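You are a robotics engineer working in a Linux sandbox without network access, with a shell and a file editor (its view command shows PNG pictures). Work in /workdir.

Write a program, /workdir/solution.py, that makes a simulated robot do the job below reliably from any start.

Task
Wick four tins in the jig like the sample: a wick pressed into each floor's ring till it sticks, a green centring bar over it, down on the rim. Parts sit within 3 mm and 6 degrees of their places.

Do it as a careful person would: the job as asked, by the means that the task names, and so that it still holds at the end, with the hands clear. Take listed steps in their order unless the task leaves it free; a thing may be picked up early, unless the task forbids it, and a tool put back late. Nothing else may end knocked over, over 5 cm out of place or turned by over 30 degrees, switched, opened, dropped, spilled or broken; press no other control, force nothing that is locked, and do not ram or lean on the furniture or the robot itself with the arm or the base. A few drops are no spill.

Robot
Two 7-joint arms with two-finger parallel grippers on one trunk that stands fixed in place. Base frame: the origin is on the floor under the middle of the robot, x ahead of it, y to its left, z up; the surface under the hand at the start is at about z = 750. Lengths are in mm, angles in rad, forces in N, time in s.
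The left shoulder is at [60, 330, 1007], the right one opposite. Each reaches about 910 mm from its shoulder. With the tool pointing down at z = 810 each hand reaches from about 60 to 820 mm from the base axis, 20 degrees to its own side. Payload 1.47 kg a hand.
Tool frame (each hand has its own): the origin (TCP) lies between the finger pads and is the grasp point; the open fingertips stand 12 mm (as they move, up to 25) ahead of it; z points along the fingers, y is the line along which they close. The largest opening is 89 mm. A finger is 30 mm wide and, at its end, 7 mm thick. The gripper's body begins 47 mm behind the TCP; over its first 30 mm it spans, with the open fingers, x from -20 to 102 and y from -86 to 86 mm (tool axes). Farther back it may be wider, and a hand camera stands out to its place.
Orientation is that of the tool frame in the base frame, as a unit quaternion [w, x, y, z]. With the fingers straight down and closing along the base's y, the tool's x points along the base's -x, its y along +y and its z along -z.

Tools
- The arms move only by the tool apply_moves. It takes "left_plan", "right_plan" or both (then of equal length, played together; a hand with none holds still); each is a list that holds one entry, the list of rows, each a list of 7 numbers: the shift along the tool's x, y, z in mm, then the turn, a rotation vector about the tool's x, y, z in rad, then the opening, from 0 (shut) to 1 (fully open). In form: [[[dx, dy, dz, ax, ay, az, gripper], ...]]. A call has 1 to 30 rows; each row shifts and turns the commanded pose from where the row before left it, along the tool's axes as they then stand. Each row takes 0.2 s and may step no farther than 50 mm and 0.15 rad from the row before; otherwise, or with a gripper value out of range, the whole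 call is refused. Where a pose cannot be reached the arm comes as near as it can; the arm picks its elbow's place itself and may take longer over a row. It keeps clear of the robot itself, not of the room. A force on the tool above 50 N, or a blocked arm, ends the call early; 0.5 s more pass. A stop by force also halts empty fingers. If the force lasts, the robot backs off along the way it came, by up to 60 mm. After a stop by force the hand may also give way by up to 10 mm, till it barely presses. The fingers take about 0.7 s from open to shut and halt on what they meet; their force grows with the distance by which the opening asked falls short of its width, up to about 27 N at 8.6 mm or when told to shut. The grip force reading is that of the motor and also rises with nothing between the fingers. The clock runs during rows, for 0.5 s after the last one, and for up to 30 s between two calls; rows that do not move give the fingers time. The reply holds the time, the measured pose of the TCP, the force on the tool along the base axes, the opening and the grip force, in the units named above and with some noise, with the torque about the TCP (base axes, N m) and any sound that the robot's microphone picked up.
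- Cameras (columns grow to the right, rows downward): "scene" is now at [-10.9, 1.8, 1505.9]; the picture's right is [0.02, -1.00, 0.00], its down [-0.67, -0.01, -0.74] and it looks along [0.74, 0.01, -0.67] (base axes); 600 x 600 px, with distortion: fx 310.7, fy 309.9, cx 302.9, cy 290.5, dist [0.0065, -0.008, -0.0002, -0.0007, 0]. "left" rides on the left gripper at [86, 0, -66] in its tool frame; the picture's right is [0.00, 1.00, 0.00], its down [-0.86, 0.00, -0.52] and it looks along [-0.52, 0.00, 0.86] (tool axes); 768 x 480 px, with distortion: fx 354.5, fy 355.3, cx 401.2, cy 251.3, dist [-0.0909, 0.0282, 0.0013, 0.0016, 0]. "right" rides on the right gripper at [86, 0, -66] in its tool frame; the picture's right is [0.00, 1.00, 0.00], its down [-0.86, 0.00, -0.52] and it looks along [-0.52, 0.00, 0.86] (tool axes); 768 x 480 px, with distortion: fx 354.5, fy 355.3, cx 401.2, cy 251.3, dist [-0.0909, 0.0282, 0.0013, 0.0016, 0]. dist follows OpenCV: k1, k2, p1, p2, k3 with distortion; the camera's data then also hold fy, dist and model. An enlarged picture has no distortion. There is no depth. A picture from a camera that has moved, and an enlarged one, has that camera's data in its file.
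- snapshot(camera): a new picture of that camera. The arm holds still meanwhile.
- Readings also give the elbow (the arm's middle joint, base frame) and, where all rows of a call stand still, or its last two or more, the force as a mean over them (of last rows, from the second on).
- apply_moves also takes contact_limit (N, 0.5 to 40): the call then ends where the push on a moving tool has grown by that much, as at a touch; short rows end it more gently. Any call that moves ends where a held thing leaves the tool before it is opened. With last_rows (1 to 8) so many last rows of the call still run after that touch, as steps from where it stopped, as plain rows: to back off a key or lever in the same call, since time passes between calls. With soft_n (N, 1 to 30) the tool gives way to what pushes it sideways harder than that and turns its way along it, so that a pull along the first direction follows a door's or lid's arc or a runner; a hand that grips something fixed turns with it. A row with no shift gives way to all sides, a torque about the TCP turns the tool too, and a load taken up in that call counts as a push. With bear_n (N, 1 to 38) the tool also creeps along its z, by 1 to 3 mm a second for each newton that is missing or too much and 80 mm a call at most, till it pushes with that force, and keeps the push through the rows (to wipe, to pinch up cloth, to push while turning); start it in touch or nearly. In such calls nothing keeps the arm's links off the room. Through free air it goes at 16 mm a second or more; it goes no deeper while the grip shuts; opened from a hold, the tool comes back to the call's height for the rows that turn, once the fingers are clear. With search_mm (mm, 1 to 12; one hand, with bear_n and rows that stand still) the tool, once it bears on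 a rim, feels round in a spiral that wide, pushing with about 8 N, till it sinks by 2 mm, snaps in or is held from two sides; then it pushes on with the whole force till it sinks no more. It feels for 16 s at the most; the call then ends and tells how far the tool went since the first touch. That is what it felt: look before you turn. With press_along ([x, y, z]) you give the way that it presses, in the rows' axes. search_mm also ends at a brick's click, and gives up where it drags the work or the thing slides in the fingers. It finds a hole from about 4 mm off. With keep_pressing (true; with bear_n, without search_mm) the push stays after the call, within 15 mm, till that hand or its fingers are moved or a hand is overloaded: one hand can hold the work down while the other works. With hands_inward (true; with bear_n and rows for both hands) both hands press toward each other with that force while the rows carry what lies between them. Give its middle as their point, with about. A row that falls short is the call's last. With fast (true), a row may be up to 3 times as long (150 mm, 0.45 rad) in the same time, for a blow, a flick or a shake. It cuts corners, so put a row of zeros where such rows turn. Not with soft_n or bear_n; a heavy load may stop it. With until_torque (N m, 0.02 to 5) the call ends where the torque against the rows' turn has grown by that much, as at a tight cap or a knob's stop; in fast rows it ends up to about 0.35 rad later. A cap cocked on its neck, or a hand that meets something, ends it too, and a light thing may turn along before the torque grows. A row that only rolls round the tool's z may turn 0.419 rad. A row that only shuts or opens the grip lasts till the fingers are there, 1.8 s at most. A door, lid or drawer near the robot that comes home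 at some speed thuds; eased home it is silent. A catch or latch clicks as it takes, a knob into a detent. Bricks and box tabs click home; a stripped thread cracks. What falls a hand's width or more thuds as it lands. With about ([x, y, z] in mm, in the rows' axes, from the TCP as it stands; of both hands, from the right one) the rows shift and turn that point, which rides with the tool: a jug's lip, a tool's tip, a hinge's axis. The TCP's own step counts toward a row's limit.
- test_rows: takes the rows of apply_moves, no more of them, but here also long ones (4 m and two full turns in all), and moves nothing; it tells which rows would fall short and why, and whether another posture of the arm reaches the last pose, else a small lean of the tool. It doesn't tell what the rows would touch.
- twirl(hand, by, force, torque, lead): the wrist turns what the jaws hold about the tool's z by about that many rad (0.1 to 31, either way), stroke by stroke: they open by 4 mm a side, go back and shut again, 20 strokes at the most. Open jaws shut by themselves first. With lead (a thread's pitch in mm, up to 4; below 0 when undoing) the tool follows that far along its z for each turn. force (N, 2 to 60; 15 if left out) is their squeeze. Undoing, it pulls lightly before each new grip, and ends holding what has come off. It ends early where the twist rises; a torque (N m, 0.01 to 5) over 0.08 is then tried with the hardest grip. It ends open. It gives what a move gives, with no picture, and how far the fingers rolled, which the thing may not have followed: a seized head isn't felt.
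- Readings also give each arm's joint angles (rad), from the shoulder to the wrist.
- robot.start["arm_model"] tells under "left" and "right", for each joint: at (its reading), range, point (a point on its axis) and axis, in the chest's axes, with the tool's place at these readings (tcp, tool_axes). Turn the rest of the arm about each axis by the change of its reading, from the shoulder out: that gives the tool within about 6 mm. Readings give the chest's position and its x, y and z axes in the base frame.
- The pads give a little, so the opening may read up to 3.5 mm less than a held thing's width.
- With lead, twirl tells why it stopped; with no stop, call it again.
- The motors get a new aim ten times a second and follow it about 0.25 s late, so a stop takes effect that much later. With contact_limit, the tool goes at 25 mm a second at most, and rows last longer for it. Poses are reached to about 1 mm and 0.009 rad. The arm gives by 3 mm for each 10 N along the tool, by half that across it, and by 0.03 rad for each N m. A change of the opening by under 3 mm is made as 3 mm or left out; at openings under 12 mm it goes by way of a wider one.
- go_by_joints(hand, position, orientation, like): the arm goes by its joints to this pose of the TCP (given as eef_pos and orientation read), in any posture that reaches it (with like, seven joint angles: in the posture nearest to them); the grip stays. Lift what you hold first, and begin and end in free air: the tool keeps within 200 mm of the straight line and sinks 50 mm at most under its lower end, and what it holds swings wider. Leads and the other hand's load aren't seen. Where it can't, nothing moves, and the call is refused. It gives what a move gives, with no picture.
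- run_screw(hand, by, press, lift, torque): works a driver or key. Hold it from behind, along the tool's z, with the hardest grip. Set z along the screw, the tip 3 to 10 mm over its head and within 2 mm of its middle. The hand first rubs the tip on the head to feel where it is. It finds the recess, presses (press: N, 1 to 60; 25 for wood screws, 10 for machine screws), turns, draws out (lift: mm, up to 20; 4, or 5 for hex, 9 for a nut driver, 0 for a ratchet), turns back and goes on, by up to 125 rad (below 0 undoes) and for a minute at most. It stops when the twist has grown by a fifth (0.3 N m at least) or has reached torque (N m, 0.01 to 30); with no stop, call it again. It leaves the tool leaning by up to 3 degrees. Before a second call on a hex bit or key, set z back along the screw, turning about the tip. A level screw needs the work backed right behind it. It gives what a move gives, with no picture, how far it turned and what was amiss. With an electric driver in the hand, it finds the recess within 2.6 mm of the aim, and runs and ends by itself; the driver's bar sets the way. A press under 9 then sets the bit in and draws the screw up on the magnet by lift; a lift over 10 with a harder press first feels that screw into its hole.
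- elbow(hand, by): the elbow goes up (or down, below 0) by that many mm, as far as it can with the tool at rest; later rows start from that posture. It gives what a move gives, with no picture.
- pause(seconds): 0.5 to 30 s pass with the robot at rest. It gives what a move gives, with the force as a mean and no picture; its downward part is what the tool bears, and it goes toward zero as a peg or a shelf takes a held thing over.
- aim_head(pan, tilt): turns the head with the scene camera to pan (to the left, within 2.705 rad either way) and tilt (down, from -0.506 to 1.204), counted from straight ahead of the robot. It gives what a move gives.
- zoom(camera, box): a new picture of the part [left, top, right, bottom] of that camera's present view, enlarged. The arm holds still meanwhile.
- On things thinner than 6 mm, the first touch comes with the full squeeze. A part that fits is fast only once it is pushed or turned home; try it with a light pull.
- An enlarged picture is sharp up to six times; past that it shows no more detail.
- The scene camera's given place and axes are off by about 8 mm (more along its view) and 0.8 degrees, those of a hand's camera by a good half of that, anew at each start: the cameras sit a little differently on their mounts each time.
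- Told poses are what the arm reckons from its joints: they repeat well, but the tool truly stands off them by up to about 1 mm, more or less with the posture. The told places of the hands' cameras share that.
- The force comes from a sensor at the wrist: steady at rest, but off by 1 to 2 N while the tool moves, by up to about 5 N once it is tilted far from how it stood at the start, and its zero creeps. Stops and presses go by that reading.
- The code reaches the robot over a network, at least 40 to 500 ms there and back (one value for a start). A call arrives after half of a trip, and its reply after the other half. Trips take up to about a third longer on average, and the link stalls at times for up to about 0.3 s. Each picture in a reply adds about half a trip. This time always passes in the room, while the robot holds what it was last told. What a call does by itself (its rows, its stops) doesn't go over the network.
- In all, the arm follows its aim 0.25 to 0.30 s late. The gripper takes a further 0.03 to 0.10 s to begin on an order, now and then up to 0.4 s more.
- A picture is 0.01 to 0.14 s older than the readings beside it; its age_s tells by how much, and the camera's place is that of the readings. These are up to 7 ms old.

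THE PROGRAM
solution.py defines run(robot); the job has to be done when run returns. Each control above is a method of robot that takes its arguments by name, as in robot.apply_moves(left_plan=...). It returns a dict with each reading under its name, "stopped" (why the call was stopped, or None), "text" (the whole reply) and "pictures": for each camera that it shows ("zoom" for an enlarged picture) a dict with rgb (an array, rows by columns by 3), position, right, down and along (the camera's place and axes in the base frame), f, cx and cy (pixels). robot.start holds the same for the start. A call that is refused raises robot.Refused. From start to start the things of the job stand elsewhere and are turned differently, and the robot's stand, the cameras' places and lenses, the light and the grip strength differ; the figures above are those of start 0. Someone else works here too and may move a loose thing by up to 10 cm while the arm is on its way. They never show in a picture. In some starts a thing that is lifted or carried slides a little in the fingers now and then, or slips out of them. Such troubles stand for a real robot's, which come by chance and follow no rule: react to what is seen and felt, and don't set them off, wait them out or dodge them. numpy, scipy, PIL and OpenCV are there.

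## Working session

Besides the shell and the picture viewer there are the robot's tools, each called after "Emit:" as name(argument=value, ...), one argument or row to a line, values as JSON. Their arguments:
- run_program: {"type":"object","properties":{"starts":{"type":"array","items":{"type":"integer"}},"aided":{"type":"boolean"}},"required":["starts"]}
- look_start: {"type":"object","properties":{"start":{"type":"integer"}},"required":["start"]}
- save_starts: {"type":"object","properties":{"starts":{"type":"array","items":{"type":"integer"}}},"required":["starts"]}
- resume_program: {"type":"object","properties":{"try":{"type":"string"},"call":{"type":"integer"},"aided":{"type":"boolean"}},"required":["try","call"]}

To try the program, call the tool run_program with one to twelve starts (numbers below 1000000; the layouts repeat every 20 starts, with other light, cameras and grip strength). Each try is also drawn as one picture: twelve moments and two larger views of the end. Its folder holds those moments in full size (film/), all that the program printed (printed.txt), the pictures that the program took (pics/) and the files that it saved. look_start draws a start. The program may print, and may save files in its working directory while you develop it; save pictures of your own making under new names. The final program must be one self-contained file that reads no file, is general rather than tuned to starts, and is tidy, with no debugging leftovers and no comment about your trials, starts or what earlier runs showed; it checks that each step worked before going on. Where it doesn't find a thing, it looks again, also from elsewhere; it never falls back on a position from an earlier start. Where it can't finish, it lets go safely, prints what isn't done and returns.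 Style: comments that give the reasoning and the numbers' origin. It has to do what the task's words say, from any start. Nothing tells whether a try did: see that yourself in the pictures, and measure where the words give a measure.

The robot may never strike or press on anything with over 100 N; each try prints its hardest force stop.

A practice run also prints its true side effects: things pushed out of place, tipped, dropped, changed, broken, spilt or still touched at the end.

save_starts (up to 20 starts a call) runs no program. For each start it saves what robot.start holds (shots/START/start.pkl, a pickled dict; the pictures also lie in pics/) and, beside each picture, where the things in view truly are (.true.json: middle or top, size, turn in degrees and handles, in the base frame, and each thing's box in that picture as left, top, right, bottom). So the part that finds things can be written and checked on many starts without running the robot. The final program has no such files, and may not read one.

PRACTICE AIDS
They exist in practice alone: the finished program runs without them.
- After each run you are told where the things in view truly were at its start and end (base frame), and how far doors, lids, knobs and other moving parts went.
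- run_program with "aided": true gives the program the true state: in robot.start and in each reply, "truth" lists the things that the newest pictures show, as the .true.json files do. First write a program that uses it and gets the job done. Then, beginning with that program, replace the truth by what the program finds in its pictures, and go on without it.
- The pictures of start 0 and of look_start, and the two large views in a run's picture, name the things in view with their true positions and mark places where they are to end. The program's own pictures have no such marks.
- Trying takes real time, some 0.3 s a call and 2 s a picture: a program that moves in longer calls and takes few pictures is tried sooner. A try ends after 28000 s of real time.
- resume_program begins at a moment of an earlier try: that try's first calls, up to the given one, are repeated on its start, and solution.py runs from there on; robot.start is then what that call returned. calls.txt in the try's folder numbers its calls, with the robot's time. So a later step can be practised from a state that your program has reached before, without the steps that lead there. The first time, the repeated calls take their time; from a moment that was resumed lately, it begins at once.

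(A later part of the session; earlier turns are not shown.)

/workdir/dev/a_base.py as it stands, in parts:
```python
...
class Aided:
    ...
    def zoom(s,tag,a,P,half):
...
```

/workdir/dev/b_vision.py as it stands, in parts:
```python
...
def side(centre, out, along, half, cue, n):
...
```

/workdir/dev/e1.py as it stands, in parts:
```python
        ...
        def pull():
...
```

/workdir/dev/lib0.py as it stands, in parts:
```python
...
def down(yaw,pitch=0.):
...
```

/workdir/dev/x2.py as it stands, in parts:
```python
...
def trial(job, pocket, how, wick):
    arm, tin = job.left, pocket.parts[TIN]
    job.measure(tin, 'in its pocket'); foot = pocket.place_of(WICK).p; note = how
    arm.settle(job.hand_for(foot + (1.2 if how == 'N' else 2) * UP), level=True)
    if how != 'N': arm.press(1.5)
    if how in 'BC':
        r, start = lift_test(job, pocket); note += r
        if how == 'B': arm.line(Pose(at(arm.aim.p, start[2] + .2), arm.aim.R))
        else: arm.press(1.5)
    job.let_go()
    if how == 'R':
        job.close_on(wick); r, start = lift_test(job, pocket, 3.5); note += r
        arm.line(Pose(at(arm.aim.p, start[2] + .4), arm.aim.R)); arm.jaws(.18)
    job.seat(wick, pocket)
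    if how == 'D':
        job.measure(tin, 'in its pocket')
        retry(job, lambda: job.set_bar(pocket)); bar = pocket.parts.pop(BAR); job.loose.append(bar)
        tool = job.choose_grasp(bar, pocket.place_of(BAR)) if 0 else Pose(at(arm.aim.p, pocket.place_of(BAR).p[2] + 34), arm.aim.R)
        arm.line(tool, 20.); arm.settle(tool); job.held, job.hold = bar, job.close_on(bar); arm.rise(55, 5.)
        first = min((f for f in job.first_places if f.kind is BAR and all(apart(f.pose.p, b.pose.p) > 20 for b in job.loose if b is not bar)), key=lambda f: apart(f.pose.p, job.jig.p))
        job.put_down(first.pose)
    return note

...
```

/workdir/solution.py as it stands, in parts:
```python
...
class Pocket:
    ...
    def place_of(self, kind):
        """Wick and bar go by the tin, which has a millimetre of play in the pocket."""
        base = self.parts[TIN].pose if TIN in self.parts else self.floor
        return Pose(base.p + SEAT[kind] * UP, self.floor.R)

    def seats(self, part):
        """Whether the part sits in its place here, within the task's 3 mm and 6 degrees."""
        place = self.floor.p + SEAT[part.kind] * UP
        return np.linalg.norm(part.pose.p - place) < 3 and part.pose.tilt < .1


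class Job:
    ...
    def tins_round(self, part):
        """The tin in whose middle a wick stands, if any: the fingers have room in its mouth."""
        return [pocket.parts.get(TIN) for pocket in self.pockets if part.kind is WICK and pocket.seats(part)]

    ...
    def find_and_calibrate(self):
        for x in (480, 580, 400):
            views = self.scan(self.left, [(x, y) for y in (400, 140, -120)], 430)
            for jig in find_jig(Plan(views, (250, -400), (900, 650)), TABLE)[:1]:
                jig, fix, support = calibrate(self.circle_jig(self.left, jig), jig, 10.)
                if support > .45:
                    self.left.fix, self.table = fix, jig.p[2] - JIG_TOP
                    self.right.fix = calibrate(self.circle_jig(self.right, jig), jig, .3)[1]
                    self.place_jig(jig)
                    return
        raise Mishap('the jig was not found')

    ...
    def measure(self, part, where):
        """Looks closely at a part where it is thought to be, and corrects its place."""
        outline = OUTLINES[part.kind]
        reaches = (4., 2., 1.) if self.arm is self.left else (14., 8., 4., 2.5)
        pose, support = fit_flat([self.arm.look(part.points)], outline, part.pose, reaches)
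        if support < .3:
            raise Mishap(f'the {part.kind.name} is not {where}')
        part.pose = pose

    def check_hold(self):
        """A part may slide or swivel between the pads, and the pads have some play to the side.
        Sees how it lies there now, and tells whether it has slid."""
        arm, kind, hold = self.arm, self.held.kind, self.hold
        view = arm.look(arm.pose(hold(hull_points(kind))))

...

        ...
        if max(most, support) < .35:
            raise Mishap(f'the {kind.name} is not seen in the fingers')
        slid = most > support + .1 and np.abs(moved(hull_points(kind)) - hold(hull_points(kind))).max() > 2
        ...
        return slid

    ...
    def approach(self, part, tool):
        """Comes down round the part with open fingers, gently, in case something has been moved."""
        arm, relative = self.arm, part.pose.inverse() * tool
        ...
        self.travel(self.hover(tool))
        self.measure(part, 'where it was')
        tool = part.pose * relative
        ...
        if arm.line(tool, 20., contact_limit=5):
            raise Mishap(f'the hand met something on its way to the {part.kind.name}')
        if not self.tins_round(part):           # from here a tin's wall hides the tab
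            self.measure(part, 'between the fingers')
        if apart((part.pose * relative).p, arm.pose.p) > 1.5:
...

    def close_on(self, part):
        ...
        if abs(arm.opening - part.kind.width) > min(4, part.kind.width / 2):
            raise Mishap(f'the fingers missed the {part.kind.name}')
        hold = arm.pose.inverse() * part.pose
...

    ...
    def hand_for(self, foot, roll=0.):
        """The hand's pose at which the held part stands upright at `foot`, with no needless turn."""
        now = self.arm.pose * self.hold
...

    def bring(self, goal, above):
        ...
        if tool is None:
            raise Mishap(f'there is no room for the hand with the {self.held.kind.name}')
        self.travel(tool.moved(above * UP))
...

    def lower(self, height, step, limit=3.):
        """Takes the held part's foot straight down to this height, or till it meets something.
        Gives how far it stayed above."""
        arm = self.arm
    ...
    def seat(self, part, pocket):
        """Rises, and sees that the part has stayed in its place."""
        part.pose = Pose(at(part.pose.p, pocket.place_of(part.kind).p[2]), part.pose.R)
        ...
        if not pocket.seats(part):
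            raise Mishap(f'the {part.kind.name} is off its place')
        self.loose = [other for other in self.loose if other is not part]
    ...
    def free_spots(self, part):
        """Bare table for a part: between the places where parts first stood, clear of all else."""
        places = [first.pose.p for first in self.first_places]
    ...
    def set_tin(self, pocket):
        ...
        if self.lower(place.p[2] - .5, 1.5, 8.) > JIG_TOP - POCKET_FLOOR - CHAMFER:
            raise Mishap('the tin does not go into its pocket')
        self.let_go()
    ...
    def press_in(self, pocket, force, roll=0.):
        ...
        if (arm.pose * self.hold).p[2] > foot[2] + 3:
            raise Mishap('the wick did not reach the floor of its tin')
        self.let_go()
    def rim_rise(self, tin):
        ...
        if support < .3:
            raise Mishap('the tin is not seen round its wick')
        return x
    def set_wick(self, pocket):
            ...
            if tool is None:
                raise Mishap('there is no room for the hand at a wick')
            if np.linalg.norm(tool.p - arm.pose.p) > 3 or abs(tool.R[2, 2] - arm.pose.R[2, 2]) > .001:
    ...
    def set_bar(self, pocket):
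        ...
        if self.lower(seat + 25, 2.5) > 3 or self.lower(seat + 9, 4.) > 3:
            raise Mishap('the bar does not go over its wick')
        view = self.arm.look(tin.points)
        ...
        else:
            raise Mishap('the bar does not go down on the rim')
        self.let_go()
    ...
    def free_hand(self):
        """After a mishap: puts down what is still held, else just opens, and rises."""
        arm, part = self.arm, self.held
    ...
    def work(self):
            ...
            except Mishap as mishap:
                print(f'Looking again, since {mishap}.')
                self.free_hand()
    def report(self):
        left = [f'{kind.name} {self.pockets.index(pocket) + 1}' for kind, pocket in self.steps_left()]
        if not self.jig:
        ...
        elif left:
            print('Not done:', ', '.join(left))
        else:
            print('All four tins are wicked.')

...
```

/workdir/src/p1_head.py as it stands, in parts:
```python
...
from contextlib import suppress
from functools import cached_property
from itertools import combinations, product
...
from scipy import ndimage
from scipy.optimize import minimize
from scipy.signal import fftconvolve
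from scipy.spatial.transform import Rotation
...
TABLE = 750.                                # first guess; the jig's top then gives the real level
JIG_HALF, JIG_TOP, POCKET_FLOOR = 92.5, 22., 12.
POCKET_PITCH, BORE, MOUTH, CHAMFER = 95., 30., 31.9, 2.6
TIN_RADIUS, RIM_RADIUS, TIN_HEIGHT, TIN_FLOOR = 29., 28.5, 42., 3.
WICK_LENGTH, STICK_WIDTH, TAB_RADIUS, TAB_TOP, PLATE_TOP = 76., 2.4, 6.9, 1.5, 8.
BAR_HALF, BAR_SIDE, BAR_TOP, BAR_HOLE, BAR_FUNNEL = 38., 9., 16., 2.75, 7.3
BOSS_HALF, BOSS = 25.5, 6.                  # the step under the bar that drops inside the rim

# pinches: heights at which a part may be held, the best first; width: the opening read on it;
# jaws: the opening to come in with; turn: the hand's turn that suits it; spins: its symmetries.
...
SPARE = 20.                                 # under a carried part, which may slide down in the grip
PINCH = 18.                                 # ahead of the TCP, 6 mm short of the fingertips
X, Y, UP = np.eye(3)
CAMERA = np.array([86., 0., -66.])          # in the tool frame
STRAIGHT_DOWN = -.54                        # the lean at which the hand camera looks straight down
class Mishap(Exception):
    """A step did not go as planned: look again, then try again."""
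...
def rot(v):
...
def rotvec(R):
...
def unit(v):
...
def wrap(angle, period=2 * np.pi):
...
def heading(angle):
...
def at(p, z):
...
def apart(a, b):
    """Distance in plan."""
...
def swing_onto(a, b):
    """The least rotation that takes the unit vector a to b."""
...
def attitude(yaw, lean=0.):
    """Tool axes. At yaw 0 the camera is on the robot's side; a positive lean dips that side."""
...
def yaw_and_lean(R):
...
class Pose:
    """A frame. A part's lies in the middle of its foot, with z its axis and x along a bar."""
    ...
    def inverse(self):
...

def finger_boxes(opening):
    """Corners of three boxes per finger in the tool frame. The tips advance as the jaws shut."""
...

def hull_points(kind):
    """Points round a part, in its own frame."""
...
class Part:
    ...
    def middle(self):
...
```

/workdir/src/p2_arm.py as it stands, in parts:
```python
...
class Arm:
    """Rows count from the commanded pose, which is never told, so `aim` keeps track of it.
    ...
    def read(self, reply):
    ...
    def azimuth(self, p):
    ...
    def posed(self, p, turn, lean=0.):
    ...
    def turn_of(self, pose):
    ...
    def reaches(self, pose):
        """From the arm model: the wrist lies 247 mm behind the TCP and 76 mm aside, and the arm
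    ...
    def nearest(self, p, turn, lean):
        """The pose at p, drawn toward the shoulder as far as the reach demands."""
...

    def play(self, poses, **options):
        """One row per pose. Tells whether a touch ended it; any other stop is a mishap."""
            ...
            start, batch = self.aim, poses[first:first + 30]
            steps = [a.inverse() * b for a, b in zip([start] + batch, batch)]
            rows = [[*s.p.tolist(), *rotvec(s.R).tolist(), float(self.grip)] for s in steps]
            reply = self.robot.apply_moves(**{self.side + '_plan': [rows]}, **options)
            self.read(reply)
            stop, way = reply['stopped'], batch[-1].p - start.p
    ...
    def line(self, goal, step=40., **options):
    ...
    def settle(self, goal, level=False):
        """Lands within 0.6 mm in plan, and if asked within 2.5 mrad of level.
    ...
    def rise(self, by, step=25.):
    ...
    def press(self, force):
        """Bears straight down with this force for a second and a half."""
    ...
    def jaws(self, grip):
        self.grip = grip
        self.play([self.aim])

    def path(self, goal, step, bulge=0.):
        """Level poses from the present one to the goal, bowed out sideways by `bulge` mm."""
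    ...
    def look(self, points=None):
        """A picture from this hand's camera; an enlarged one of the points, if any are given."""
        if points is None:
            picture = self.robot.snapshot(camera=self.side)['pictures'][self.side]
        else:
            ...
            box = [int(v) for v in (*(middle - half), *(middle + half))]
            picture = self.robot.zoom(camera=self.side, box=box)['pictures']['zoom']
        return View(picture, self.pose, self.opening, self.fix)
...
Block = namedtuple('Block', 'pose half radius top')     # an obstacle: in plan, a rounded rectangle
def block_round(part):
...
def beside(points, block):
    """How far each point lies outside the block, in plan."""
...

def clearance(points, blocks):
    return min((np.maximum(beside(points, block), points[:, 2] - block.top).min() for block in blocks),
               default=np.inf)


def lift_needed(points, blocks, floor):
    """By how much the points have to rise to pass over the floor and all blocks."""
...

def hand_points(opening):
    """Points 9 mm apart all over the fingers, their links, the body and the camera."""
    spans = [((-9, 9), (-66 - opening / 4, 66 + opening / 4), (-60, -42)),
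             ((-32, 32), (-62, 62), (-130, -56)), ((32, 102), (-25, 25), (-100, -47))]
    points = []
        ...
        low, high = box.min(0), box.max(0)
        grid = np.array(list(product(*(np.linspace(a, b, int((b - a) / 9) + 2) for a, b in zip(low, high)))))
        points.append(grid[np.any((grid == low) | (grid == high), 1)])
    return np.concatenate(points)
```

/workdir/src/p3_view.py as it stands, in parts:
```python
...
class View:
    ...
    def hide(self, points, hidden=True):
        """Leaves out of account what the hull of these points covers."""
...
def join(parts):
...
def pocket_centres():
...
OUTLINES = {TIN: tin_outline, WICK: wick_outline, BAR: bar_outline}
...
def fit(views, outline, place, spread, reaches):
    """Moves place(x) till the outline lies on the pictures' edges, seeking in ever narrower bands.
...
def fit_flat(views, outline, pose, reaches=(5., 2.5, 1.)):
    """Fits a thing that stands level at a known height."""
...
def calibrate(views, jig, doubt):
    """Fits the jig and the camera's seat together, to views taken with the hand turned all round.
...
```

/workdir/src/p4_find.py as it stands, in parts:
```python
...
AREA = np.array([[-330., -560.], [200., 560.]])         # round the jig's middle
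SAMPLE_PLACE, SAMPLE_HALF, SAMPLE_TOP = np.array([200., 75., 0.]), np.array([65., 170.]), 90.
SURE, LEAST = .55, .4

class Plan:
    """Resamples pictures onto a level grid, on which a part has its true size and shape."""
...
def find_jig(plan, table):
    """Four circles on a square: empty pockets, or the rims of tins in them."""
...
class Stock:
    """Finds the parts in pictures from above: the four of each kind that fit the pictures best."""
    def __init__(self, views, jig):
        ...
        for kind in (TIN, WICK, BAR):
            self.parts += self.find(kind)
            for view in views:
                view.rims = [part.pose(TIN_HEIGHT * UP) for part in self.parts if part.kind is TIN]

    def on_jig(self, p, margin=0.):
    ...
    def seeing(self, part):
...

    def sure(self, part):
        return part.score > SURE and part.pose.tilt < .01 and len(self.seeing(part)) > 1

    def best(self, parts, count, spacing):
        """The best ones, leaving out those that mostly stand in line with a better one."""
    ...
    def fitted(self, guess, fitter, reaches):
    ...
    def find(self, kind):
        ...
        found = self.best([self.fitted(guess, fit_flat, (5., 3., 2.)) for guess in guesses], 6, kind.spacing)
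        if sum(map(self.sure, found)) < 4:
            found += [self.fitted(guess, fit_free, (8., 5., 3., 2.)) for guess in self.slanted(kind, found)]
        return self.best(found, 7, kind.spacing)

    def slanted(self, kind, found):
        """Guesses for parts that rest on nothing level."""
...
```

```bash
cd /workdir; cp -r src /workdir/dev/src_ctx5 2>/dev/null; cat > src/p5_job.py <<'EOF'
# ------------------------------------------------------------------------------------- the job

ROUNDS = 24                                 # of looking and working, before giving up
SCAN_HEIGHT = 290.                          # of the camera: a stick is then three pixels wide
# Camera places from the jig's middle. The first set shows twice over where parts are laid out,
# the others also where one may have been pushed or have fallen.
SCAN_SPOTS = [(-30, 380), (-200, 330), (-190, 120), (-10, 110), (-110, 0), (20, -70), (50, -210),
              (-190, -150), (-150, -330), (10, -350)]
MORE_LEFT = [(-70, -150), (70, 20), (-260, 0), (-80, 230), (50, 250), (-120, 480)]
MORE_RIGHT = [(-60, -60), (70, -300), (-240, -280), (-70, -470)]
# The hand's turn, height and lean: the camera has to see the jig from all sides.
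CALIBRATION_POSES = [(3.14, 150, .4), (4.2, 130, 0), (3.14, 125, 0), (2.2, 130, 0), (1.4, 180, -.3), (.7, 150, 0)]
SEAT = {TIN: 0., WICK: TIN_FLOOR, BAR: TIN_HEIGHT - BOSS}       # of each foot over the tin's
PRESS = 1.5                                 # N: takes the sticker; from 4 N the stick may slide in the pads
ROLLS = (0., 0., .003, -.003, 0., .005, -.005, 0.)              # the hand's level is known to 5 mrad
PULL = 2.8                                  # shows clearly, and leaves the tin deep in its pocket

Grasp = namedtuple('Grasp', 'tool jaws width')


def released(width):
    """Only a little wider: farther open, the fingertips could catch inside a rim."""
    return max(width + 8, 16.)


def grasps(part):
    """Sets of equally good grasps with level jaws, each with a penalty for being unusual."""
    kind, pose = part.kind, part.pose
    upright = pose.tilt < .05
    leans = np.arange(0, .56, .05) if upright and kind is not BAR else np.arange(-.6, .56, .1 + .05 * (not upright))

    def grasp(point, yaw, lean, jaws, width):
        R = attitude(yaw, lean)
        return Grasp(Pose(point - PINCH * R[:, 2], R), jaws, width)

    if kind is BAR:
        level = abs(pose.R[2, 0]) < .15
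        for quarter, lean, slide, narrow in product(range(0, 4, 1 if level else 2), leans, (0, 9, -9, 22, -22), (0, 1)):
            yaw, penalty = pose.yaw + quarter * np.pi / 2, 30 * abs(lean) + abs(slide) + 8 * narrow
            if quarter % 2 == 0:                # across its middle, the fingertips 2.6 mm over a rim
                point = part.middle + slide * pose.R[:, 0] + 8 * UP
                yield penalty, [grasp(point, yaw, lean, 28. if narrow else kind.jaws, kind.width)]
            elif abs(slide) < 10 and not narrow:        # by its ends, so that leaning rolls it
                yield penalty + 40, [grasp(part.middle + slide * heading(yaw), yaw, lean, 89., 2 * BAR_HALF)]
        return
    yaws = [np.arange(36) * np.pi / 18] if upright else [[pose.yaw], [pose.yaw + np.pi]]
    for (rank, pinch), lean, some, narrow in product(enumerate(kind.pinches), leans, yaws, (0, 1)):
        jaws = kind.width + 10 if narrow else kind.jaws
        yield (15 * rank + 40 * abs(lean) + 8 * narrow,
               [grasp(pose(pinch * UP), yaw, lean, jaws, kind.width) for yaw in some])


class Pocket:
    def __init__(self, centre):
        self.centre, self.floor, self.parts = centre, None, {}
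        self.pressed = self.proven = False      # its wick: pressed home, and seen to hold a pull

    def place_of(self, kind):
        """Wick and bar go by the tin, which has a millimetre of play in the pocket."""
        base = self.parts[TIN].pose if TIN in self.parts and kind is not TIN else self.floor
        return Pose(base.p + SEAT[kind] * UP, self.floor.R)

    def seats(self, part, slack=1.):
        """Whether the part sits in its place here, upright to within the task's 6 degrees."""
        offset = part.pose.p - self.place_of(part.kind).p
        return np.hypot(*offset[:2]) < slack * part.kind.play and abs(offset[2]) < 3 and part.pose.tilt < .1

    def ready_for(self, kind):
        return {TIN: True, WICK: TIN in self.parts, BAR: WICK in self.parts and self.pressed}[kind]


class Job:
    def __init__(self, robot):
        self.left, self.right = Arm(robot, 'left'), Arm(robot, 'right')
        self.arm = self.right               # the one that is out over the table
        self.table, self.jig = TABLE, None
        # The pockets farthest from the wicks and bars come first, so nothing is carried over them.
        self.pockets = [Pocket(c) for c in sorted(pocket_centres(), key=lambda c: (-c[1], -c[0]))]
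        self.loose, self.fixtures, self.first_places = [], [], []
        self.held = self.hold = None        # the part in the fingers, and its pose in the tool frame

    # ---- getting about

    def blocks(self, *but):
        parts = self.loose + [part for pocket in self.pockets for part in pocket.parts.values()]
        return self.fixtures + [block_round(part) for part in parts if part not in but]

    def route(self, goal):
        """Empty, the hand goes above everything; loaded, by the lowest way, lest a part fall far."""
        arm = self.arm
        points = hand_points(max(arm.opening, 89 * arm.grip))
        if self.held:
            points = np.concatenate([points, self.hold(hull_points(self.held.kind))])
            step, bulges, floor, blocks = 20., (0, 50, -50, 110, -110), SPARE, self.blocks(self.held)
        else:
            step, bulges, floor, blocks = 40., (0,), TALLEST, []
        routes = []
        for bulge in bulges:
            poses = arm.path(goal, step, bulge)
            z = np.array([pose.p[2] + lift_needed(pose(points), blocks, self.table + floor) for pose in poses])
            z = np.maximum(ndimage.maximum_filter1d(z, 3), min(arm.aim.p[2], goal.p[2]))    # corners get cut
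            z[[0, -1]] = np.maximum(z[[0, -1]], [arm.aim.p[2], goal.p[2]])
            rows = np.arange(len(z))
            z = np.max(z - 25 * np.abs(rows - rows[:, None]), 1)    # no steeper than 25 mm a row
            poses = [Pose(at(pose.p, height), pose.R) for pose, height in zip(poses, z)]
            beyond = sum(not arm.reaches(pose) for pose in poses)
            routes.append((np.sum(z - z.min() + 30) + 1000 * beyond, poses))
        return min(routes, key=lambda route: route[0])[1]

    def travel(self, goal):
        arm, poses = self.arm, self.route(goal)
        if poses[0].p[2] > arm.aim.p[2] + 1:
            arm.rise(poses[0].p[2] - arm.aim.p[2])
        if arm.can_follow(poses[1:]):
            arm.play(arm.steps(poses[1], 49.) + poses[2:])
        else:
            arm.change_posture(poses[-1], self.table + 230)
        if arm.aim.p[2] > goal.p[2] + 1:
            arm.line(goal, 25.)

    def use(self, arm):
        """The other arm goes out to its own side, away from the work."""
        if arm is not self.arm:
            self.travel(self.arm.posed(np.array([230., 560. * self.arm.sign, 1080.]), .7))
            self.arm = arm

    def hover(self, tool):
        return Pose(at(tool.p, max(self.table + 130, tool.p[2] + 50)), tool.R)

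    # ---- choosing how to hold a part

    def stance(self, arm, part, grasp, blocks):
        """What it costs to have the hand there, for tight room and an awkward turn, and the grasp,
        raised as far as it takes to keep the fingertips off what the part lies on."""
        tool, jaws, width = grasp
        if not (arm.reaches(tool) and arm.reaches(self.hover(tool))):
            return np.inf, None
        tips = tool(np.concatenate(finger_boxes(width) + finger_boxes(jaws)))
        sink = max(part.points[:, 2].min() + .8 - tips[:, 2].min(), 0)
        tool = tool.moved(sink * UP)
        points = tool(hand_points(jaws))
        gap = clearance(points, [block for block in blocks if beside(tool.p[None], block)[0] < 300])
        if sink > 12 or gap < .5 or points[:, 2].min() < self.table + .5:
            return np.inf, None
        return max(10 - gap, 0) + 2 * abs(arm.turn_of(tool) - part.kind.turn), Grasp(tool, jaws, width)

    def stance_at(self, arm, part, hold, width, goal):
        """The easiest stance for setting the part down at the goal, leaning the hand to right it."""
        up = hold.R[:, 2]
        if part.kind is BAR and width < BAR_HALF:       # held across, it can only be levelled
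            up = np.cross(hold.R[:, 0], Y) * np.sign(-hold.R[0, 0])
        lean = np.clip(np.arctan2(-up[0], -up[2]), -.95, .56)
        hosts = [host for pocket in self.pockets if apart(pocket.floor.p, goal.p) < 5 for host in pocket.parts.values()]
        blocks, options = self.blocks(part, *hosts), [(np.inf, None)]
        turns = 4 if hosts and part.kind is BAR else 24         # bars go square to the jig
        for yaw in goal.yaw + np.arange(turns) * 2 * np.pi / turns:
            tool = Pose(goal.p, attitude(yaw, lean))
            there = Part(part.kind, tool * hold)
            tilt = there.pose.tilt              # within 0.42 of a face, a part falls back onto it
            if (tilt > .1 and hosts) or abs(wrap(tilt, np.pi / 2) if part.kind is BAR else tilt) > .42:
                break
            shift = goal.p - at(there.middle, there.points[:, 2].min())
            there.pose = there.pose.moved(shift)
            cost, grasp = self.stance(arm, there, Grasp(tool.moved(shift), released(width), width), blocks)
            options.append((cost + 100 * tilt, grasp and grasp.tool))
        return min(options, key=lambda option: option[0])

    def choose_grasp(self, arm, part, goals):
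        """The best grasp from which the part can be set down at one of the goals, and that goal."""
        blocks, best = self.blocks(part, *self.tins_round(part)), (np.inf, None, None)
        for penalty, options in sorted(grasps(part), key=lambda option: option[0]):
            if penalty > best[0]:
                break
            cost, grasp = min((self.stance(arm, part, grasp, blocks) for grasp in options), key=lambda o: o[0])
            for goal in goals if cost + penalty < best[0] else []:
                more = self.stance_at(arm, part, grasp.tool.inverse() * part.pose, grasp.width, goal)[0]
                if more < np.inf:
                    best = min(best, (cost + penalty + more, grasp, goal), key=lambda option: option[0])
                    break
        return best[1:]

    def tins_round(self, part):
        """The tin in whose middle a wick stands, if any: the fingers have room in its mouth."""
        return [pocket.parts[TIN] for pocket in self.pockets
                if part.kind is WICK and TIN in pocket.parts and pocket.seats(part, 2.)]

    def free_spots(self, part):
        """Bare table for a part: between the places where parts first stood, clear of all else."""
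        places = [first.pose.p for first in self.first_places]
        plate = [Block(first.pose, np.full(2, 30.), 30., self.table + PLATE_TOP)
                 for first in self.first_places if first.kind is WICK]
        spots = np.array([at(a + s * (b - a), self.table) for a, b in combinations(places, 2)
                          for s in np.linspace(0, 1, 6)]).reshape(-1, 3)
        room = np.min([beside(spots, block) for block in self.blocks(part) + plate], 0)
        beyond = np.maximum(np.linalg.norm((spots - self.left.shoulder)[:, :2], axis=1) - 620, 0)
        cost = np.linalg.norm(spots - part.pose.p, axis=1) + 5 * np.maximum(70 - room, 0) + 10 * beyond
        chosen = []
        for k in np.argsort(cost):
            if room[k] > 42 and all(apart(spots[k], other.p) > 30 for other in chosen):
                chosen.append(Pose(spots[k]))
        return chosen[:6]

    # ---- looking

    def scan(self, arm, spots, height=SCAN_HEIGHT):
        self.use(arm)
        arm.grip, views = 0., []
        for spot in spots:
            self.travel(arm.viewpoint(at(spot, self.table + height)))
            views.append(arm.look())
        return views

    def circle_jig(self, arm, jig):
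        self.use(arm)
        arm.grip, views = 0., []
        for turn, height, lean in CALIBRATION_POSES:
            self.travel(arm.nearest(at(jig.p, TABLE + height), turn, lean))
            views.append(arm.look())
        return views

    def find_and_calibrate(self):
        for x in (480, 580, 400):
            views = self.scan(self.left, [(x, y) for y in (400, 140, -120)], 430)
            for jig in find_jig(Plan(views, (250, -400), (900, 650)), TABLE):
                jig, fix, support = calibrate(self.circle_jig(self.left, jig), jig, 10.)
                if support > .5:
                    self.left.fix, self.table = fix, jig.p[2] - JIG_TOP
                    self.right.fix = calibrate(self.circle_jig(self.right, jig), jig, .3)[1]
                    self.place_jig(jig)
                    return
        raise Mishap('the jig was not found')

    def place_jig(self, jig):
        self.jig = jig
        for pocket in self.pockets:
            pocket.floor = jig * Pose(pocket.centre - (JIG_TOP - POCKET_FLOOR) * UP)
        self.fixtures = [Block(jig, np.full(2, JIG_HALF), 8., jig.p[2]),
                         Block(Pose(jig.p + SAMPLE_PLACE), SAMPLE_HALF, 8., self.table + TALLEST)]

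    def follow_jig(self, views, tins, guess):
        """The jig slides at 2 to 3 N, so it creeps as tins go in. Tells whether it was seen."""
        for view in views:
            view.rims = [tin.pose(TIN_HEIGHT * UP) for tin in tins]
        jig, support = fit_flat(views, jig_outline, guess, (4., 2., 1.))
        if support > .45:
            self.place_jig(jig)
        return support > .45

    def take_stock(self):
        """Finds everything anew, and sorts the parts into those in their places and the rest."""
        views = self.scan(self.left, self.jig.p[:2] + SCAN_SPOTS)
        stock = Stock(views, self.jig)
        if not self.follow_jig(views, stock.of(TIN), self.jig):
            if not any(self.follow_jig(views, stock.of(TIN), jig) for jig in find_jig(stock.plan, self.table)):
                raise Mishap('the jig is not where it was')
            stock = Stock(views, self.jig)
        if not stock.complete():
            views += self.scan(self.left, self.jig.p[:2] + MORE_LEFT)
            views += self.scan(self.right, self.jig.p[:2] + MORE_RIGHT)
            stock = Stock(views, self.jig)
        self.loose = list(stock.parts)
        for pocket in self.pockets:
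            pocket.parts = {}
            for part in stock.parts:            # tins, then wicks, then bars; from afar with more slack
                if pocket.ready_for(part.kind) and pocket.seats(part, 2.):
                    self.enter(part, pocket)
            pocket.pressed &= WICK in pocket.parts
        self.first_places = self.first_places or [Part(part.kind, part.pose) for part in self.loose]

    def enter(self, part, pocket):
        self.loose = [other for other in self.loose if other is not part]
        pocket.parts[part.kind] = part

    def measure(self, part, where, reach=4.):
        """Looks closely at a part where it is thought to be, and corrects its place."""
        outline = stick_outline if self.tins_round(part) else OUTLINES[part.kind]   # the wall hides a tab
        pose, support = fit_flat([self.arm.look(part.points)], outline, part.pose, (reach, 2.5, 1.5, 1.))
        if support < .3:
            raise Mishap(f'the {part.kind.name} is not {where}')
        part.pose = pose

    def check_hold(self):
        """A part may slide or swivel between the pads, and the pads have some play to the side.
        Sees how it lies there now."""
        arm, kind, hold = self.arm, self.held.kind, self.hold
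        view = arm.look(arm.pose(hold(hull_points(kind))))

        def attempt(slide, swivel, freedom):
            def shifted(x):
                return hold.moved([x[0], x[1], x[2] + slide], (x[3] + swivel) * Y, PINCH * UP)
            x, support = fit([view], OUTLINES[kind], lambda x: arm.pose * shifted(x),
                             [1, 1.5, 3 * freedom, .04 * freedom], (4., 2., 1.))
            return support, shifted(x)

        support, self.hold = attempt(0, 0, .01)
        starts = [(0, 0)] if support > .7 else [(0, .12), (0, -.12), *product(range(-5, 21, 5), [0])]
        most, moved = max((attempt(*start, 1) for start in starts), key=lambda option: option[0])
        if max(most, support) < .35:
            raise Mishap(f'the {kind.name} is not seen in the fingers')
        if most > support + .1 and np.abs(moved(hull_points(kind)) - hold(hull_points(kind))).max() > 2:
            self.hold = moved

    # ---- taking and putting

    def approach(self, part, grasp):
        """Comes down round the part with open fingers, gently, in case something has been moved."""
        arm, relative = self.arm, part.pose.inverse() * grasp.tool

        def fresh(where, reach):
            yaw = part.pose.yaw
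            self.measure(part, where, reach)
            if part.kind is not BAR and part.pose.tilt < .05:   # a round thing's turn means nothing
                part.pose = part.pose.moved(0, (yaw - part.pose.yaw) * UP)
            return part.pose * relative

        arm.grip = grasp.jaws / 89
        self.travel(self.hover(grasp.tool))
        tool = fresh('where it was', 7.)
        arm.line(Pose(at(tool.p, arm.aim.p[2] - 15), tool.R))
        if arm.line(tool, 20., contact_limit=5):
            raise Mishap(f'the hand met something on its way to the {part.kind.name}')
        if not self.tins_round(part):
            tool = fresh('between the fingers', 4.)
        if apart(tool.p, arm.pose.p) > 1.5:
            arm.settle(tool)

    def close_on(self, part, width):
        """Shuts the fingers, and notes the part's pose in the tool frame: they centre and square it."""
        arm = self.arm
        arm.jaws(0.)
        if abs(arm.opening - width) > min(4, width / 2):
            raise Mishap(f'the fingers missed the {part.kind.name}')
        hold = arm.pose.inverse() * part.pose
        axis, flank = hold.R[:, 2], hold.R[:, np.argmax(np.abs(hold.R[1]))]
        across = flank * np.sign(flank[1]) if part.kind is BAR else unit(Y - axis[1] * axis)
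        hold = hold.moved(0, rotvec(swing_onto(across, Y)), PINCH * UP)
        self.hold = hold.moved(-Part(part.kind, hold).middle[1] * Y)

    def pick(self, part, grasp):
        self.approach(part, grasp)
        self.close_on(part, grasp.width)
        self.held = part

    def hand_for(self, foot, roll=0.):
        """The hand's pose at which the held part stands upright at `foot`, with no needless turn."""
        now = self.arm.pose * self.hold
        upright = rot(roll * at(self.arm.pose.R[:, 0], 0)) @ swing_onto(now.R[:, 2], UP) @ now.R
        return Pose(foot, upright) * self.hold.inverse()

    def carry(self, goal, above):
        tool = self.stance_at(self.arm, self.held, self.hold, self.arm.opening, goal)[1]
        if tool is None:
            raise Mishap(f'there is no room for the hand with the {self.held.kind.name}')
        self.travel(tool.moved(above * UP))
        return tool

    def bring(self, goal, above):
        self.carry(goal, above)
        self.check_hold()
        self.arm.settle(self.hand_for(goal.p + above * UP))

    def lower(self, height, step, limit=3.):
        """Takes the held part's foot straight down to this height, or till it meets something.
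        Gives how far it stayed above."""
        arm = self.arm
        arm.line(arm.aim.moved((height - (arm.aim * self.hold).p[2]) * UP), step, contact_limit=limit)
        return (arm.pose * self.hold).p[2] - height

    def let_go(self, part, level):
        """Opens, and notes that the part will stand at this level."""
        now = self.arm.pose * self.hold
        part.pose, self.held = Pose(at(now.p, level), rot(now.yaw * UP)), None
        self.arm.jaws(released(self.arm.opening) / 89)

    def seat(self, part, pocket):
        """Rises, and sees that the part has stayed in its place."""
        self.arm.line(self.hover(self.arm.aim), 20.)
        self.measure(part, 'in its place')
        if part.kind is TIN:
            tins = [other.parts[TIN] for other in self.pockets if TIN in other.parts]
            self.follow_jig([self.arm.look()], tins + [part], self.jig)
        if not pocket.seats(part):
            raise Mishap(f'the {part.kind.name} is off its place')
        self.enter(part, pocket)

    def put_down(self, spot):
        """Lets go a millimetre over the table, so that a wick's sticker is not pressed onto it."""
        self.arm.line(self.carry(spot, SPARE).moved(UP), 2.5, contact_limit=2.)
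        self.let_go(self.held, self.table)
        self.arm.line(self.hover(self.arm.aim), 20.)

    def shift(self, part):
        """Stands a part on a free spot, with whichever arm can. Tells whether one could."""
        for arm in (self.left, self.right):
            grasp, spot = self.choose_grasp(arm, part, self.free_spots(part))
            if grasp:
                self.use(arm)
                self.pick(part, grasp)
                self.put_down(spot)
                return True
        return False

    def tidy(self):
        """Stands one of the parts that lie askew or on the jig on the table, from the top down.
        Tells whether it did."""
        strays = [part for part in self.loose if part.pose.tilt > .05 or part.pose.p[2] > self.table + PLATE_TOP + 2]
        return any(self.shift(part) for part in sorted(strays, key=lambda part: (BAR, TIN, WICK).index(part.kind)))

    def standing(self, kind):
        return [part for part in self.loose if part.kind is kind and part.pose.tilt < .05]

    def fetch(self, kind, pocket):
        """Takes a loose part of the kind with the left hand, the handiest first."""
        for part in sorted(self.standing(kind), key=lambda part: 2 * apart(part.pose.p, self.jig.p)
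                           + apart(part.pose.p, self.left.shoulder)):
            grasp = self.choose_grasp(self.left, part, [pocket.place_of(kind)])[0]
            if (not grasp or grasp.width > 70) and self.shift(part):    # by its ends, a bar can't be seated
                grasp = self.choose_grasp(self.left, part, [pocket.place_of(kind)])[0]
            if grasp:
                self.use(self.left)
                self.pick(part, grasp)
                return part
        raise Mishap(f'neither hand gets at a {kind.name}')

    # ---- the three steps

    def set_tin(self, pocket):
        tin, floor = self.fetch(TIN, pocket), pocket.floor.p[2]
        self.bring(pocket.floor, JIG_TOP - POCKET_FLOOR + SPARE)
        if self.lower(floor - .5, 1.5, 8.) > JIG_TOP - POCKET_FLOOR - CHAMFER:
            raise Mishap('the tin does not go into its pocket')
        self.let_go(tin, floor)
        self.seat(tin, pocket)

    def press_home(self, wick, pocket):
        floor = pocket.place_of(WICK).p[2]
        self.arm.press(PRESS)
        if (self.arm.pose * self.hold).p[2] > floor + 3:
            raise Mishap('the wick did not reach the floor of its tin')
        self.let_go(wick, floor)

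    def press_into_ring(self, wick, pocket, roll=0.):
        """The ring leaves the tab 0.9 mm of play, and the sticker has to land flat."""
        self.measure(pocket.parts[TIN], 'in its pocket')
        self.arm.settle(self.hand_for(pocket.place_of(WICK).p + 2 * UP, roll), level=True)
        self.press_home(wick, pocket)

    def rim_height(self, tin):
        """Over where it belongs; the rim's size in the picture tells."""
        x, support = fit([self.arm.look(tin.points)], tin_outline, tin.pose.moved, [2, 2, 4], (4., 2., 1.))
        if support < .3:
            raise Mishap('the tin is not seen round its wick')
        return x[2]

    def lifts_tin(self, tin):
        """A light pull on the wick: one that sticks takes its tin along."""
        arm = self.arm
        start, before = arm.pose.p, self.rim_height(tin)
        arm.line(Pose(start + PULL * UP, arm.aim.R))
        return self.rim_height(tin) - before > max(arm.pose.p[2] - start[2], 2.) / 2

    def find_tab(self):
        """Sees where the tab of the wick in the fingers truly is."""
        now = self.arm.pose * self.hold
        pose, support = fit_flat([self.arm.look(now(hull_points(WICK)))], wick_outline, now, (2.5, 1.5, .8))
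        if support > .4:
            self.hold = self.arm.pose.inverse() * pose

    def set_wick(self, pocket):
        """Press, let go, try with a pull. As a pull can loosen the sticker, a press always comes last."""
        wick = pocket.parts.get(WICK)
        if wick:
            grasp = self.choose_grasp(self.left, wick, [pocket.place_of(WICK)])[0]
            if not grasp:
                raise Mishap('there is no room for the hand at a wick')
            self.use(self.left)
            self.approach(wick, grasp)
        else:
            wick = self.fetch(WICK, pocket)
            self.bring(pocket.place_of(WICK), TIN_HEIGHT - TIN_FLOOR + SPARE)
            self.press_into_ring(wick, pocket)
        for roll in ROLLS:
            self.close_on(wick, WICK.width)
            pocket.proven = self.lifts_tin(pocket.parts[TIN])
            if pocket.proven:
                self.press_home(wick, pocket)
                break
            self.arm.rise(10, 4.)
            self.find_tab()
            self.press_into_ring(wick, pocket, roll)
        self.measure(pocket.parts[TIN], 'in its pocket')
        self.seat(wick, pocket)
        pocket.pressed = True

    def set_bar(self, pocket):
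        bar, tin, place = self.fetch(BAR, pocket), pocket.parts[TIN], pocket.place_of(BAR)
        place = place.moved(at(pocket.parts[WICK].pose.p - place.p, 0) / 2)     # between stick and rim
        self.bring(place, WICK_LENGTH + TIN_FLOOR - SEAT[BAR] + SPARE)
        seat = place.p[2]
        if self.lower(seat + 25, 2.5) > 3 or self.lower(seat + 9, 4.) > 3:      # the funnel finds the tip
            raise Mishap('the bar does not go over its wick')
        view = self.arm.look(tin.points)
        view.hide((self.arm.pose * self.hold)(hull_points(BAR)))
        rim, support = fit_flat([view], tin_outline, tin.pose, (3., 1.5, .8))
        if support > .3:
            tin.pose = rim
        for along in (0., 1., -1., 2., -2.):    # the boss has a millimetre of play inside the rim
            self.arm.settle(self.hand_for(at(tin.pose.p, seat + 9) + along * self.arm.pose.R[:, 0]))
            if self.lower(seat - 1, 1.) < 3.5:
                break
        else:
            raise Mishap('the bar does not go down on the rim')
        self.let_go(bar, seat)
        self.seat(bar, pocket)

    # ---- the whole

    def steps_left(self):
        return [(kind, pocket) for kind in (TIN, WICK, BAR) for pocket in self.pockets
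                if kind not in pocket.parts or kind is WICK and not pocket.pressed]

    def can_do(self, kind, pocket):
        in_the_way = any(np.min(np.linalg.norm((part.points - pocket.floor.p)[:, :2], axis=1)) < MOUTH
                         for part in self.loose)
        return pocket.ready_for(kind) and not in_the_way and (kind in pocket.parts or self.standing(kind))

    def free_hand(self):
        """After a mishap: puts down what is still held, else just opens, and rises."""
        arm, part = self.arm, self.held
        for pocket in self.pockets:             # what was carried may have struck a bare wick
            if part and BAR not in pocket.parts and apart(arm.pose.p, pocket.floor.p) < 80:
                pocket.pressed = False
        with suppress(Mishap, StopIteration):
            if part and arm.opening > part.kind.width / 2:
                part.pose = arm.pose * self.hold
                self.put_down(next(spot for spot in self.free_spots(part)
                                   if self.stance_at(arm, part, self.hold, arm.opening, spot)[1]))
        self.held = None
        with suppress(Mishap):
            if arm.grip == 0 and arm.opening > 1:
                arm.jaws(min(released(arm.opening) / 89, 1.))
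        with suppress(Mishap):
            arm.rise(max(self.table + 130 - arm.aim.p[2], 0), 20.)

    def work(self):
        """Each round begins with a fresh look, so the last one checks the finished job."""
        steps, idle = {TIN: self.set_tin, WICK: self.set_wick, BAR: self.set_bar}, 0
        for _ in range(ROUNDS):
            try:
                if not self.jig:
                    self.find_and_calibrate()
                self.take_stock()
                if not self.steps_left() or idle == 2:
                    return
                if self.tidy():
                    continue
                idle += 1
                for kind, pocket in self.steps_left():
                    if self.can_do(kind, pocket):
                        idle = 0
                        steps[kind](pocket)
            except Mishap as mishap:
                print(f'Looking again, since {mishap}.')
                self.free_hand()

    def report(self):
        left = [f'{kind.name} {self.pockets.index(pocket) + 1}' for kind, pocket in self.steps_left()]
        print('Not done: ' + ', '.join(left) if left else 'All four tins are wicked.')
        for number, pocket in enumerate(self.pockets, 1):
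            if pocket.pressed and not pocket.proven:
                print(f'Wick {number} is pressed in, but has not held a pull.')


def run(robot):
    job = Job(robot)
    job.work()
    job.report()
EOF
python - <<'EOF'
s=open('/workdir/src/p1_head.py').read()
a=s.index("# pinches: heights"); b=s.index("SPARE =")
s=s[:a]+'''# spacing: the least between two of a kind; play: how far off its place one may sit; pinches:
# heights at which it may be held, the best first; width: the opening read on it; jaws: the
# opening to come in with; turn: the hand's turn that suits it.
Kind = namedtuple('Kind', 'name height spacing play pinches width jaws turn')
TIN = Kind('tin', TIN_HEIGHT, 45., 3., (28.,), 58., 89., .8)
WICK = Kind('wick', WICK_LENGTH, 14., 2., (47., 66., 28.), 2.4, 22., .8)    # at 47 the tips clear the rim
BAR = Kind('bar', BAR_TOP, 17., 2.7, (), 18., 44., 1.9)
TALLEST = 100.                              # over the table: wicks in their tins, and the sample's
'''+s[b:]
s=s.replace("from scipy.optimize import minimize\n","")
open('/workdir/src/p1_head.py','w').write(s)

s=open('/workdir/src/p4_find.py').read()
s=s.replace("SAMPLE_PLACE, SAMPLE_HALF, SAMPLE_TOP = np.array([200., 75., 0.]), np.array([65., 170.]), 90.\nSURE, LEAST = .55, .4",
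"SAMPLE_PLACE, SAMPLE_HALF = np.array([200., 75., 0.]), np.array([65., 170.])   # its strip behind the jig\nSURE, LEAST = .62, .5                       # scores: look-alikes stay under the second")
s=s.replace('''            self.parts += self.find(kind)
            for view in views:
                view.rims = [part.pose(TIN_HEIGHT * UP) for part in self.parts if part.kind is TIN]
''','''            self.parts += [part for part in self.find(kind)[:4] if part.score > LEAST]
            for view in views:
                view.rims = [tin.pose(TIN_HEIGHT * UP) for tin in self.of(TIN)]

    def of(self, kind):
        return [part for part in self.parts if part.kind is kind]

    def complete(self):
        """Whether all twelve stand upright and were seen well, from two places at least."""
        return sum(part.score > SURE and part.pose.tilt < .05 and len(self.seeing(part)) > 1
                   for part in self.parts) == 12
''')
a=s.index("    def sure(self"); b=s.index("    def best(self"); s=s[:a]+s[b:]
s=s.replace('''        if sum(map(self.sure, found)) < 4:
            found += [self.fitted(guess, fit_free, (8., 5., 3., 2.)) for guess in self.slanted(kind, found)]
''','''        if sum(part.score > .85 for part in found) < 4:
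            found += [self.fitted(guess, fit_free, (8., 5., 3., 2.)) for guess in self.slanted(kind, found)]
''')
open('/workdir/src/p4_find.py','w').write(s)

s=open('/workdir/src/p2_arm.py').read()
s=s.replace('''    def play(self, poses, **options):''','''    def viewpoint(self, eye):
        """The pose with the camera at `eye`, looking down; short of it, it looks out toward it."""
        eye = at(self.shoulder, eye[2]) + max(apart(eye, self.shoulder), 290) * heading(self.azimuth(eye))
        wanted = eye - self.posed(eye, np.pi, STRAIGHT_DOWN).R @ CAMERA
        got = self.nearest(wanted, np.pi, STRAIGHT_DOWN).p
        return self.posed(got, np.pi, STRAIGHT_DOWN - min(apart(got, wanted) / 300, .35))

    def call(self, control, **arguments):
        try:
            return getattr(self.robot, control)(**arguments)
        except self.robot.Refused as refusal:
            raise Mishap(f'{control} was refused ({refusal})') from None

    def plan(self, poses):
        steps = [a.inverse() * b for a, b in zip([self.aim] + poses, poses)]
        return {self.side + '_plan': [[[*s.p.tolist(), *rotvec(s.R).tolist(), float(self.grip)] for s in steps]]}

    def can_follow(self, poses):
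        some = poses[::-(len(poses) // 30 + 1)][::-1]
        return 'fall short' not in self.call('test_rows', **self.plan(some))['text']

    def change_posture(self, goal, height):
        """For where a joint would reach its end: by the joints to the goal, arriving with them in
        mid-range. That swings the hand about, so it is done from high up."""
        start, end = (self.nearest(at(pose.p, max(pose.p[2], height)), self.turn_of(pose), yaw_and_lean(pose.R)[1])
                      for pose in (self.aim, goal))
        self.line(start)
        x, y, z, w = Rotation.from_matrix(end.R).as_quat().tolist()
        self.read(self.call('go_by_joints', hand=self.side, position=end.p.tolist(), orientation=[w, x, y, z],
                            like=[0., .6, 0., 1.7, 0., 1.2, float(self.turn_of(end) - np.pi)]))
        self.aim, self.landings = self.pose, 1
        if np.linalg.norm(self.pose.p - end.p) > 10:
            raise Mishap(f'the {self.side} arm did not get there')
        self.line(goal)

    def play(self, poses, **options):''')
s=s.replace('''            steps = [a.inverse() * b for a, b in zip([start] + batch, batch)]
            rows = [[*s.p.tolist(), *rotvec(s.R).tolist(), float(self.grip)] for s in steps]
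            reply = self.robot.apply_moves(**{self.side + '_plan': [rows]}, **options)
''','''            reply = self.call('apply_moves', **self.plan(batch), **options)
''')
s=s.replace("self.robot.snapshot(camera=self.side)","self.call('snapshot', camera=self.side)").replace("self.robot.zoom(camera=self.side, box=box)","self.call('zoom', camera=self.side, box=box)")
s=s.replace("self.grip = grip\n        self.play","self.grip = min(grip, 1.)\n        self.play")
s=s.replace('''def hand_points(opening):
    """Points 9 mm apart all over the fingers, their links, the body and the camera."""''','''@lru_cache
def hand_points(opening):
    """Points all over the fingers, their links, the body, the camera and the wrist."""''')
s=s.replace("((32, 102), (-25, 25), (-100, -47))]","((32, 102), (-25, 25), (-100, -47)),\n             ((-55, 55), (-55, 55), (-260, -130))]")
s=s.replace("        grid = np.array(list(product(*(np.linspace(a, b, int((b - a) / 9) + 2) for a, b in zip(low, high)))))\n","        pitch = 9 if high[2] > -45 else 14      # under a wick's block, which is 14 wide\n        grid = np.array(list(product(*(np.linspace(a, b, int((b - a) / pitch) + 2) for a, b in zip(low, high)))))\n")
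s=s.replace('''def clearance(points, blocks):
    return min((np.maximum(beside(points, block), points[:, 2] - block.top).min() for block in blocks),
               default=np.inf)
''','''def clearance(points, blocks):
    """The least gap, as far as it is under 10 mm."""
    low = [points[points[:, 2] < block.top + 10] for block in blocks]
    return min([10.] + [np.maximum(beside(p, block), p[:, 2] - block.top).min() for p, block in zip(low, blocks) if len(p)])
''')
open('/workdir/src/p2_arm.py','w').write(s)
s=open('/workdir/src/p1_head.py').read()
s=s.replace("from functools import cached_property","from functools import cached_property, lru_cache").replace("def hull_points(kind):","@lru_cache\ndef hull_points(kind):").replace("def finger_boxes(opening):","@lru_cache\ndef finger_boxes(opening):")
open('/workdir/src/p1_head.py','w').write(s)
s=open('/workdir/src/p5_job.py').read()
s=s.replace("arm.jaws(min(released(arm.opening) / 89, 1.))","arm.jaws(released(arm.opening) / 89)")
open('/workdir/src/p5_job.py','w').write(s)
EOF
cat dev/layouts.py | head -20; sed -n 1,25p dev/t5.py
```

```text
import json,glob,numpy as np,cv2
ims=[]
for s in range(20):
    th={}
    for f in glob.glob(f'shots/{s}/pics/*.true.json'):
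        for t in json.load(open(f))['things']: th[(t['name'],tuple(t.get('centre',())))]=t
    im=np.full((330,450,3),255,np.uint8); k=.4
    def px(x,y): return (int(290-y*k),int(330-(x-150)*k))
    for t in th.values():
        if 'size' not in t: continue
        c=t['centre'];sz=t['size'];a=np.radians(t['yaw']);R=np.array([[np.cos(a),-np.sin(a)],[np.sin(a),np.cos(a)]])
        col={'wicking jig':(0,100,200),'candle tin':(90,90,90),'tabbed wick':(0,0,255),'centring bar':(0,160,0),'wick plate':(0,200,200)}.get(t['name'],(200,0,200))
        if 'tin' in t['name']: cv2.circle(im,px(*c[:2]),int(29*k),col,-1)
        else:
            P=[px(*(np.array(c[:2])+R@[i*sz[0]/2,j*sz[1]/2])) for i,j in((1,1),(1,-1),(-1,-1),(-1,1))]
            cv2.polylines(im,[np.array(P)],True,col,1)
    for sy,col in((330,(255,0,0)),(-330,(255,150,0))): cv2.circle(im,px(60,sy),int(715*k),col,1)
    cv2.putText(im,str(s),(5,20),0,.7,(0,0,0),2); cv2.rectangle(im,(0,0),(449,329),(0,0,0),1)
    ims.append(im)
cv2.imwrite('pics/a.png',np.vstack([np.hstack(ims[i:i+4]) for i in range(0,20,4)]))
exec(open('/workdir/dev/h.py').read())
def raw(m,fix):
    v=V(m,fix); v.clear[2:-2,2:-2]=1; return v
def fingers(m,fix):
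    v=raw(m,fix); T=Pose(m['p'],m['R']); r=[]
    for s in (1,-1):
        e=straight(np.array([15,(6+m['opening']/2)*s,0]),s*Y,UP,np.linspace(12,22,10),LIGHT)
        uv,n,w,_=find_edges(v,T,e,3.); r.append(np.median(np.sum((uv-v.project(T(e.points)))*n,1)))
    e=straight(np.array([15,0,24.5]),UP,Y,np.array([-6,-5,-4,4,5,6.]),LIGHT); uv,n,w,_=find_edges(v,T,e,3.)
    return [(r[0]-r[1])/2,(r[0]+r[1])/2,np.median(np.sum((uv-v.project(T(e.points)))*n,1))]
for run in ('034_start19','037_start19','034_start9','034_start2','033_start4','037_start4','033_start10','037_start59'):
    ms=[m for m in records(run) if m['side']=='left']; fix=np.array(ms[-1]['fix']); groups={}
    for m in ms:
        if m['opening']<4:
            key=('zoom' if 'zoom' in m['file'] else 'snap', 'wick' if m['opening']>1 else 'shut')
            if len(groups.setdefault(key,[]))<12: groups[key].append(fingers(m,fix))
    print(run,*[f"{k} {np.median(g,0)} sd {np.std(np.array(g)[:,0]):.2f} |" for k,g in groups.items()])
m=[m for m in ms if 'zoom' in m['file']][0]; print(open(m['file']+'.json').read().replace('\n','').replace(' ','')[:700]); print(open(ms[0]['file']+'.json').read().replace('\n','').replace(' ','')[:700])
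```

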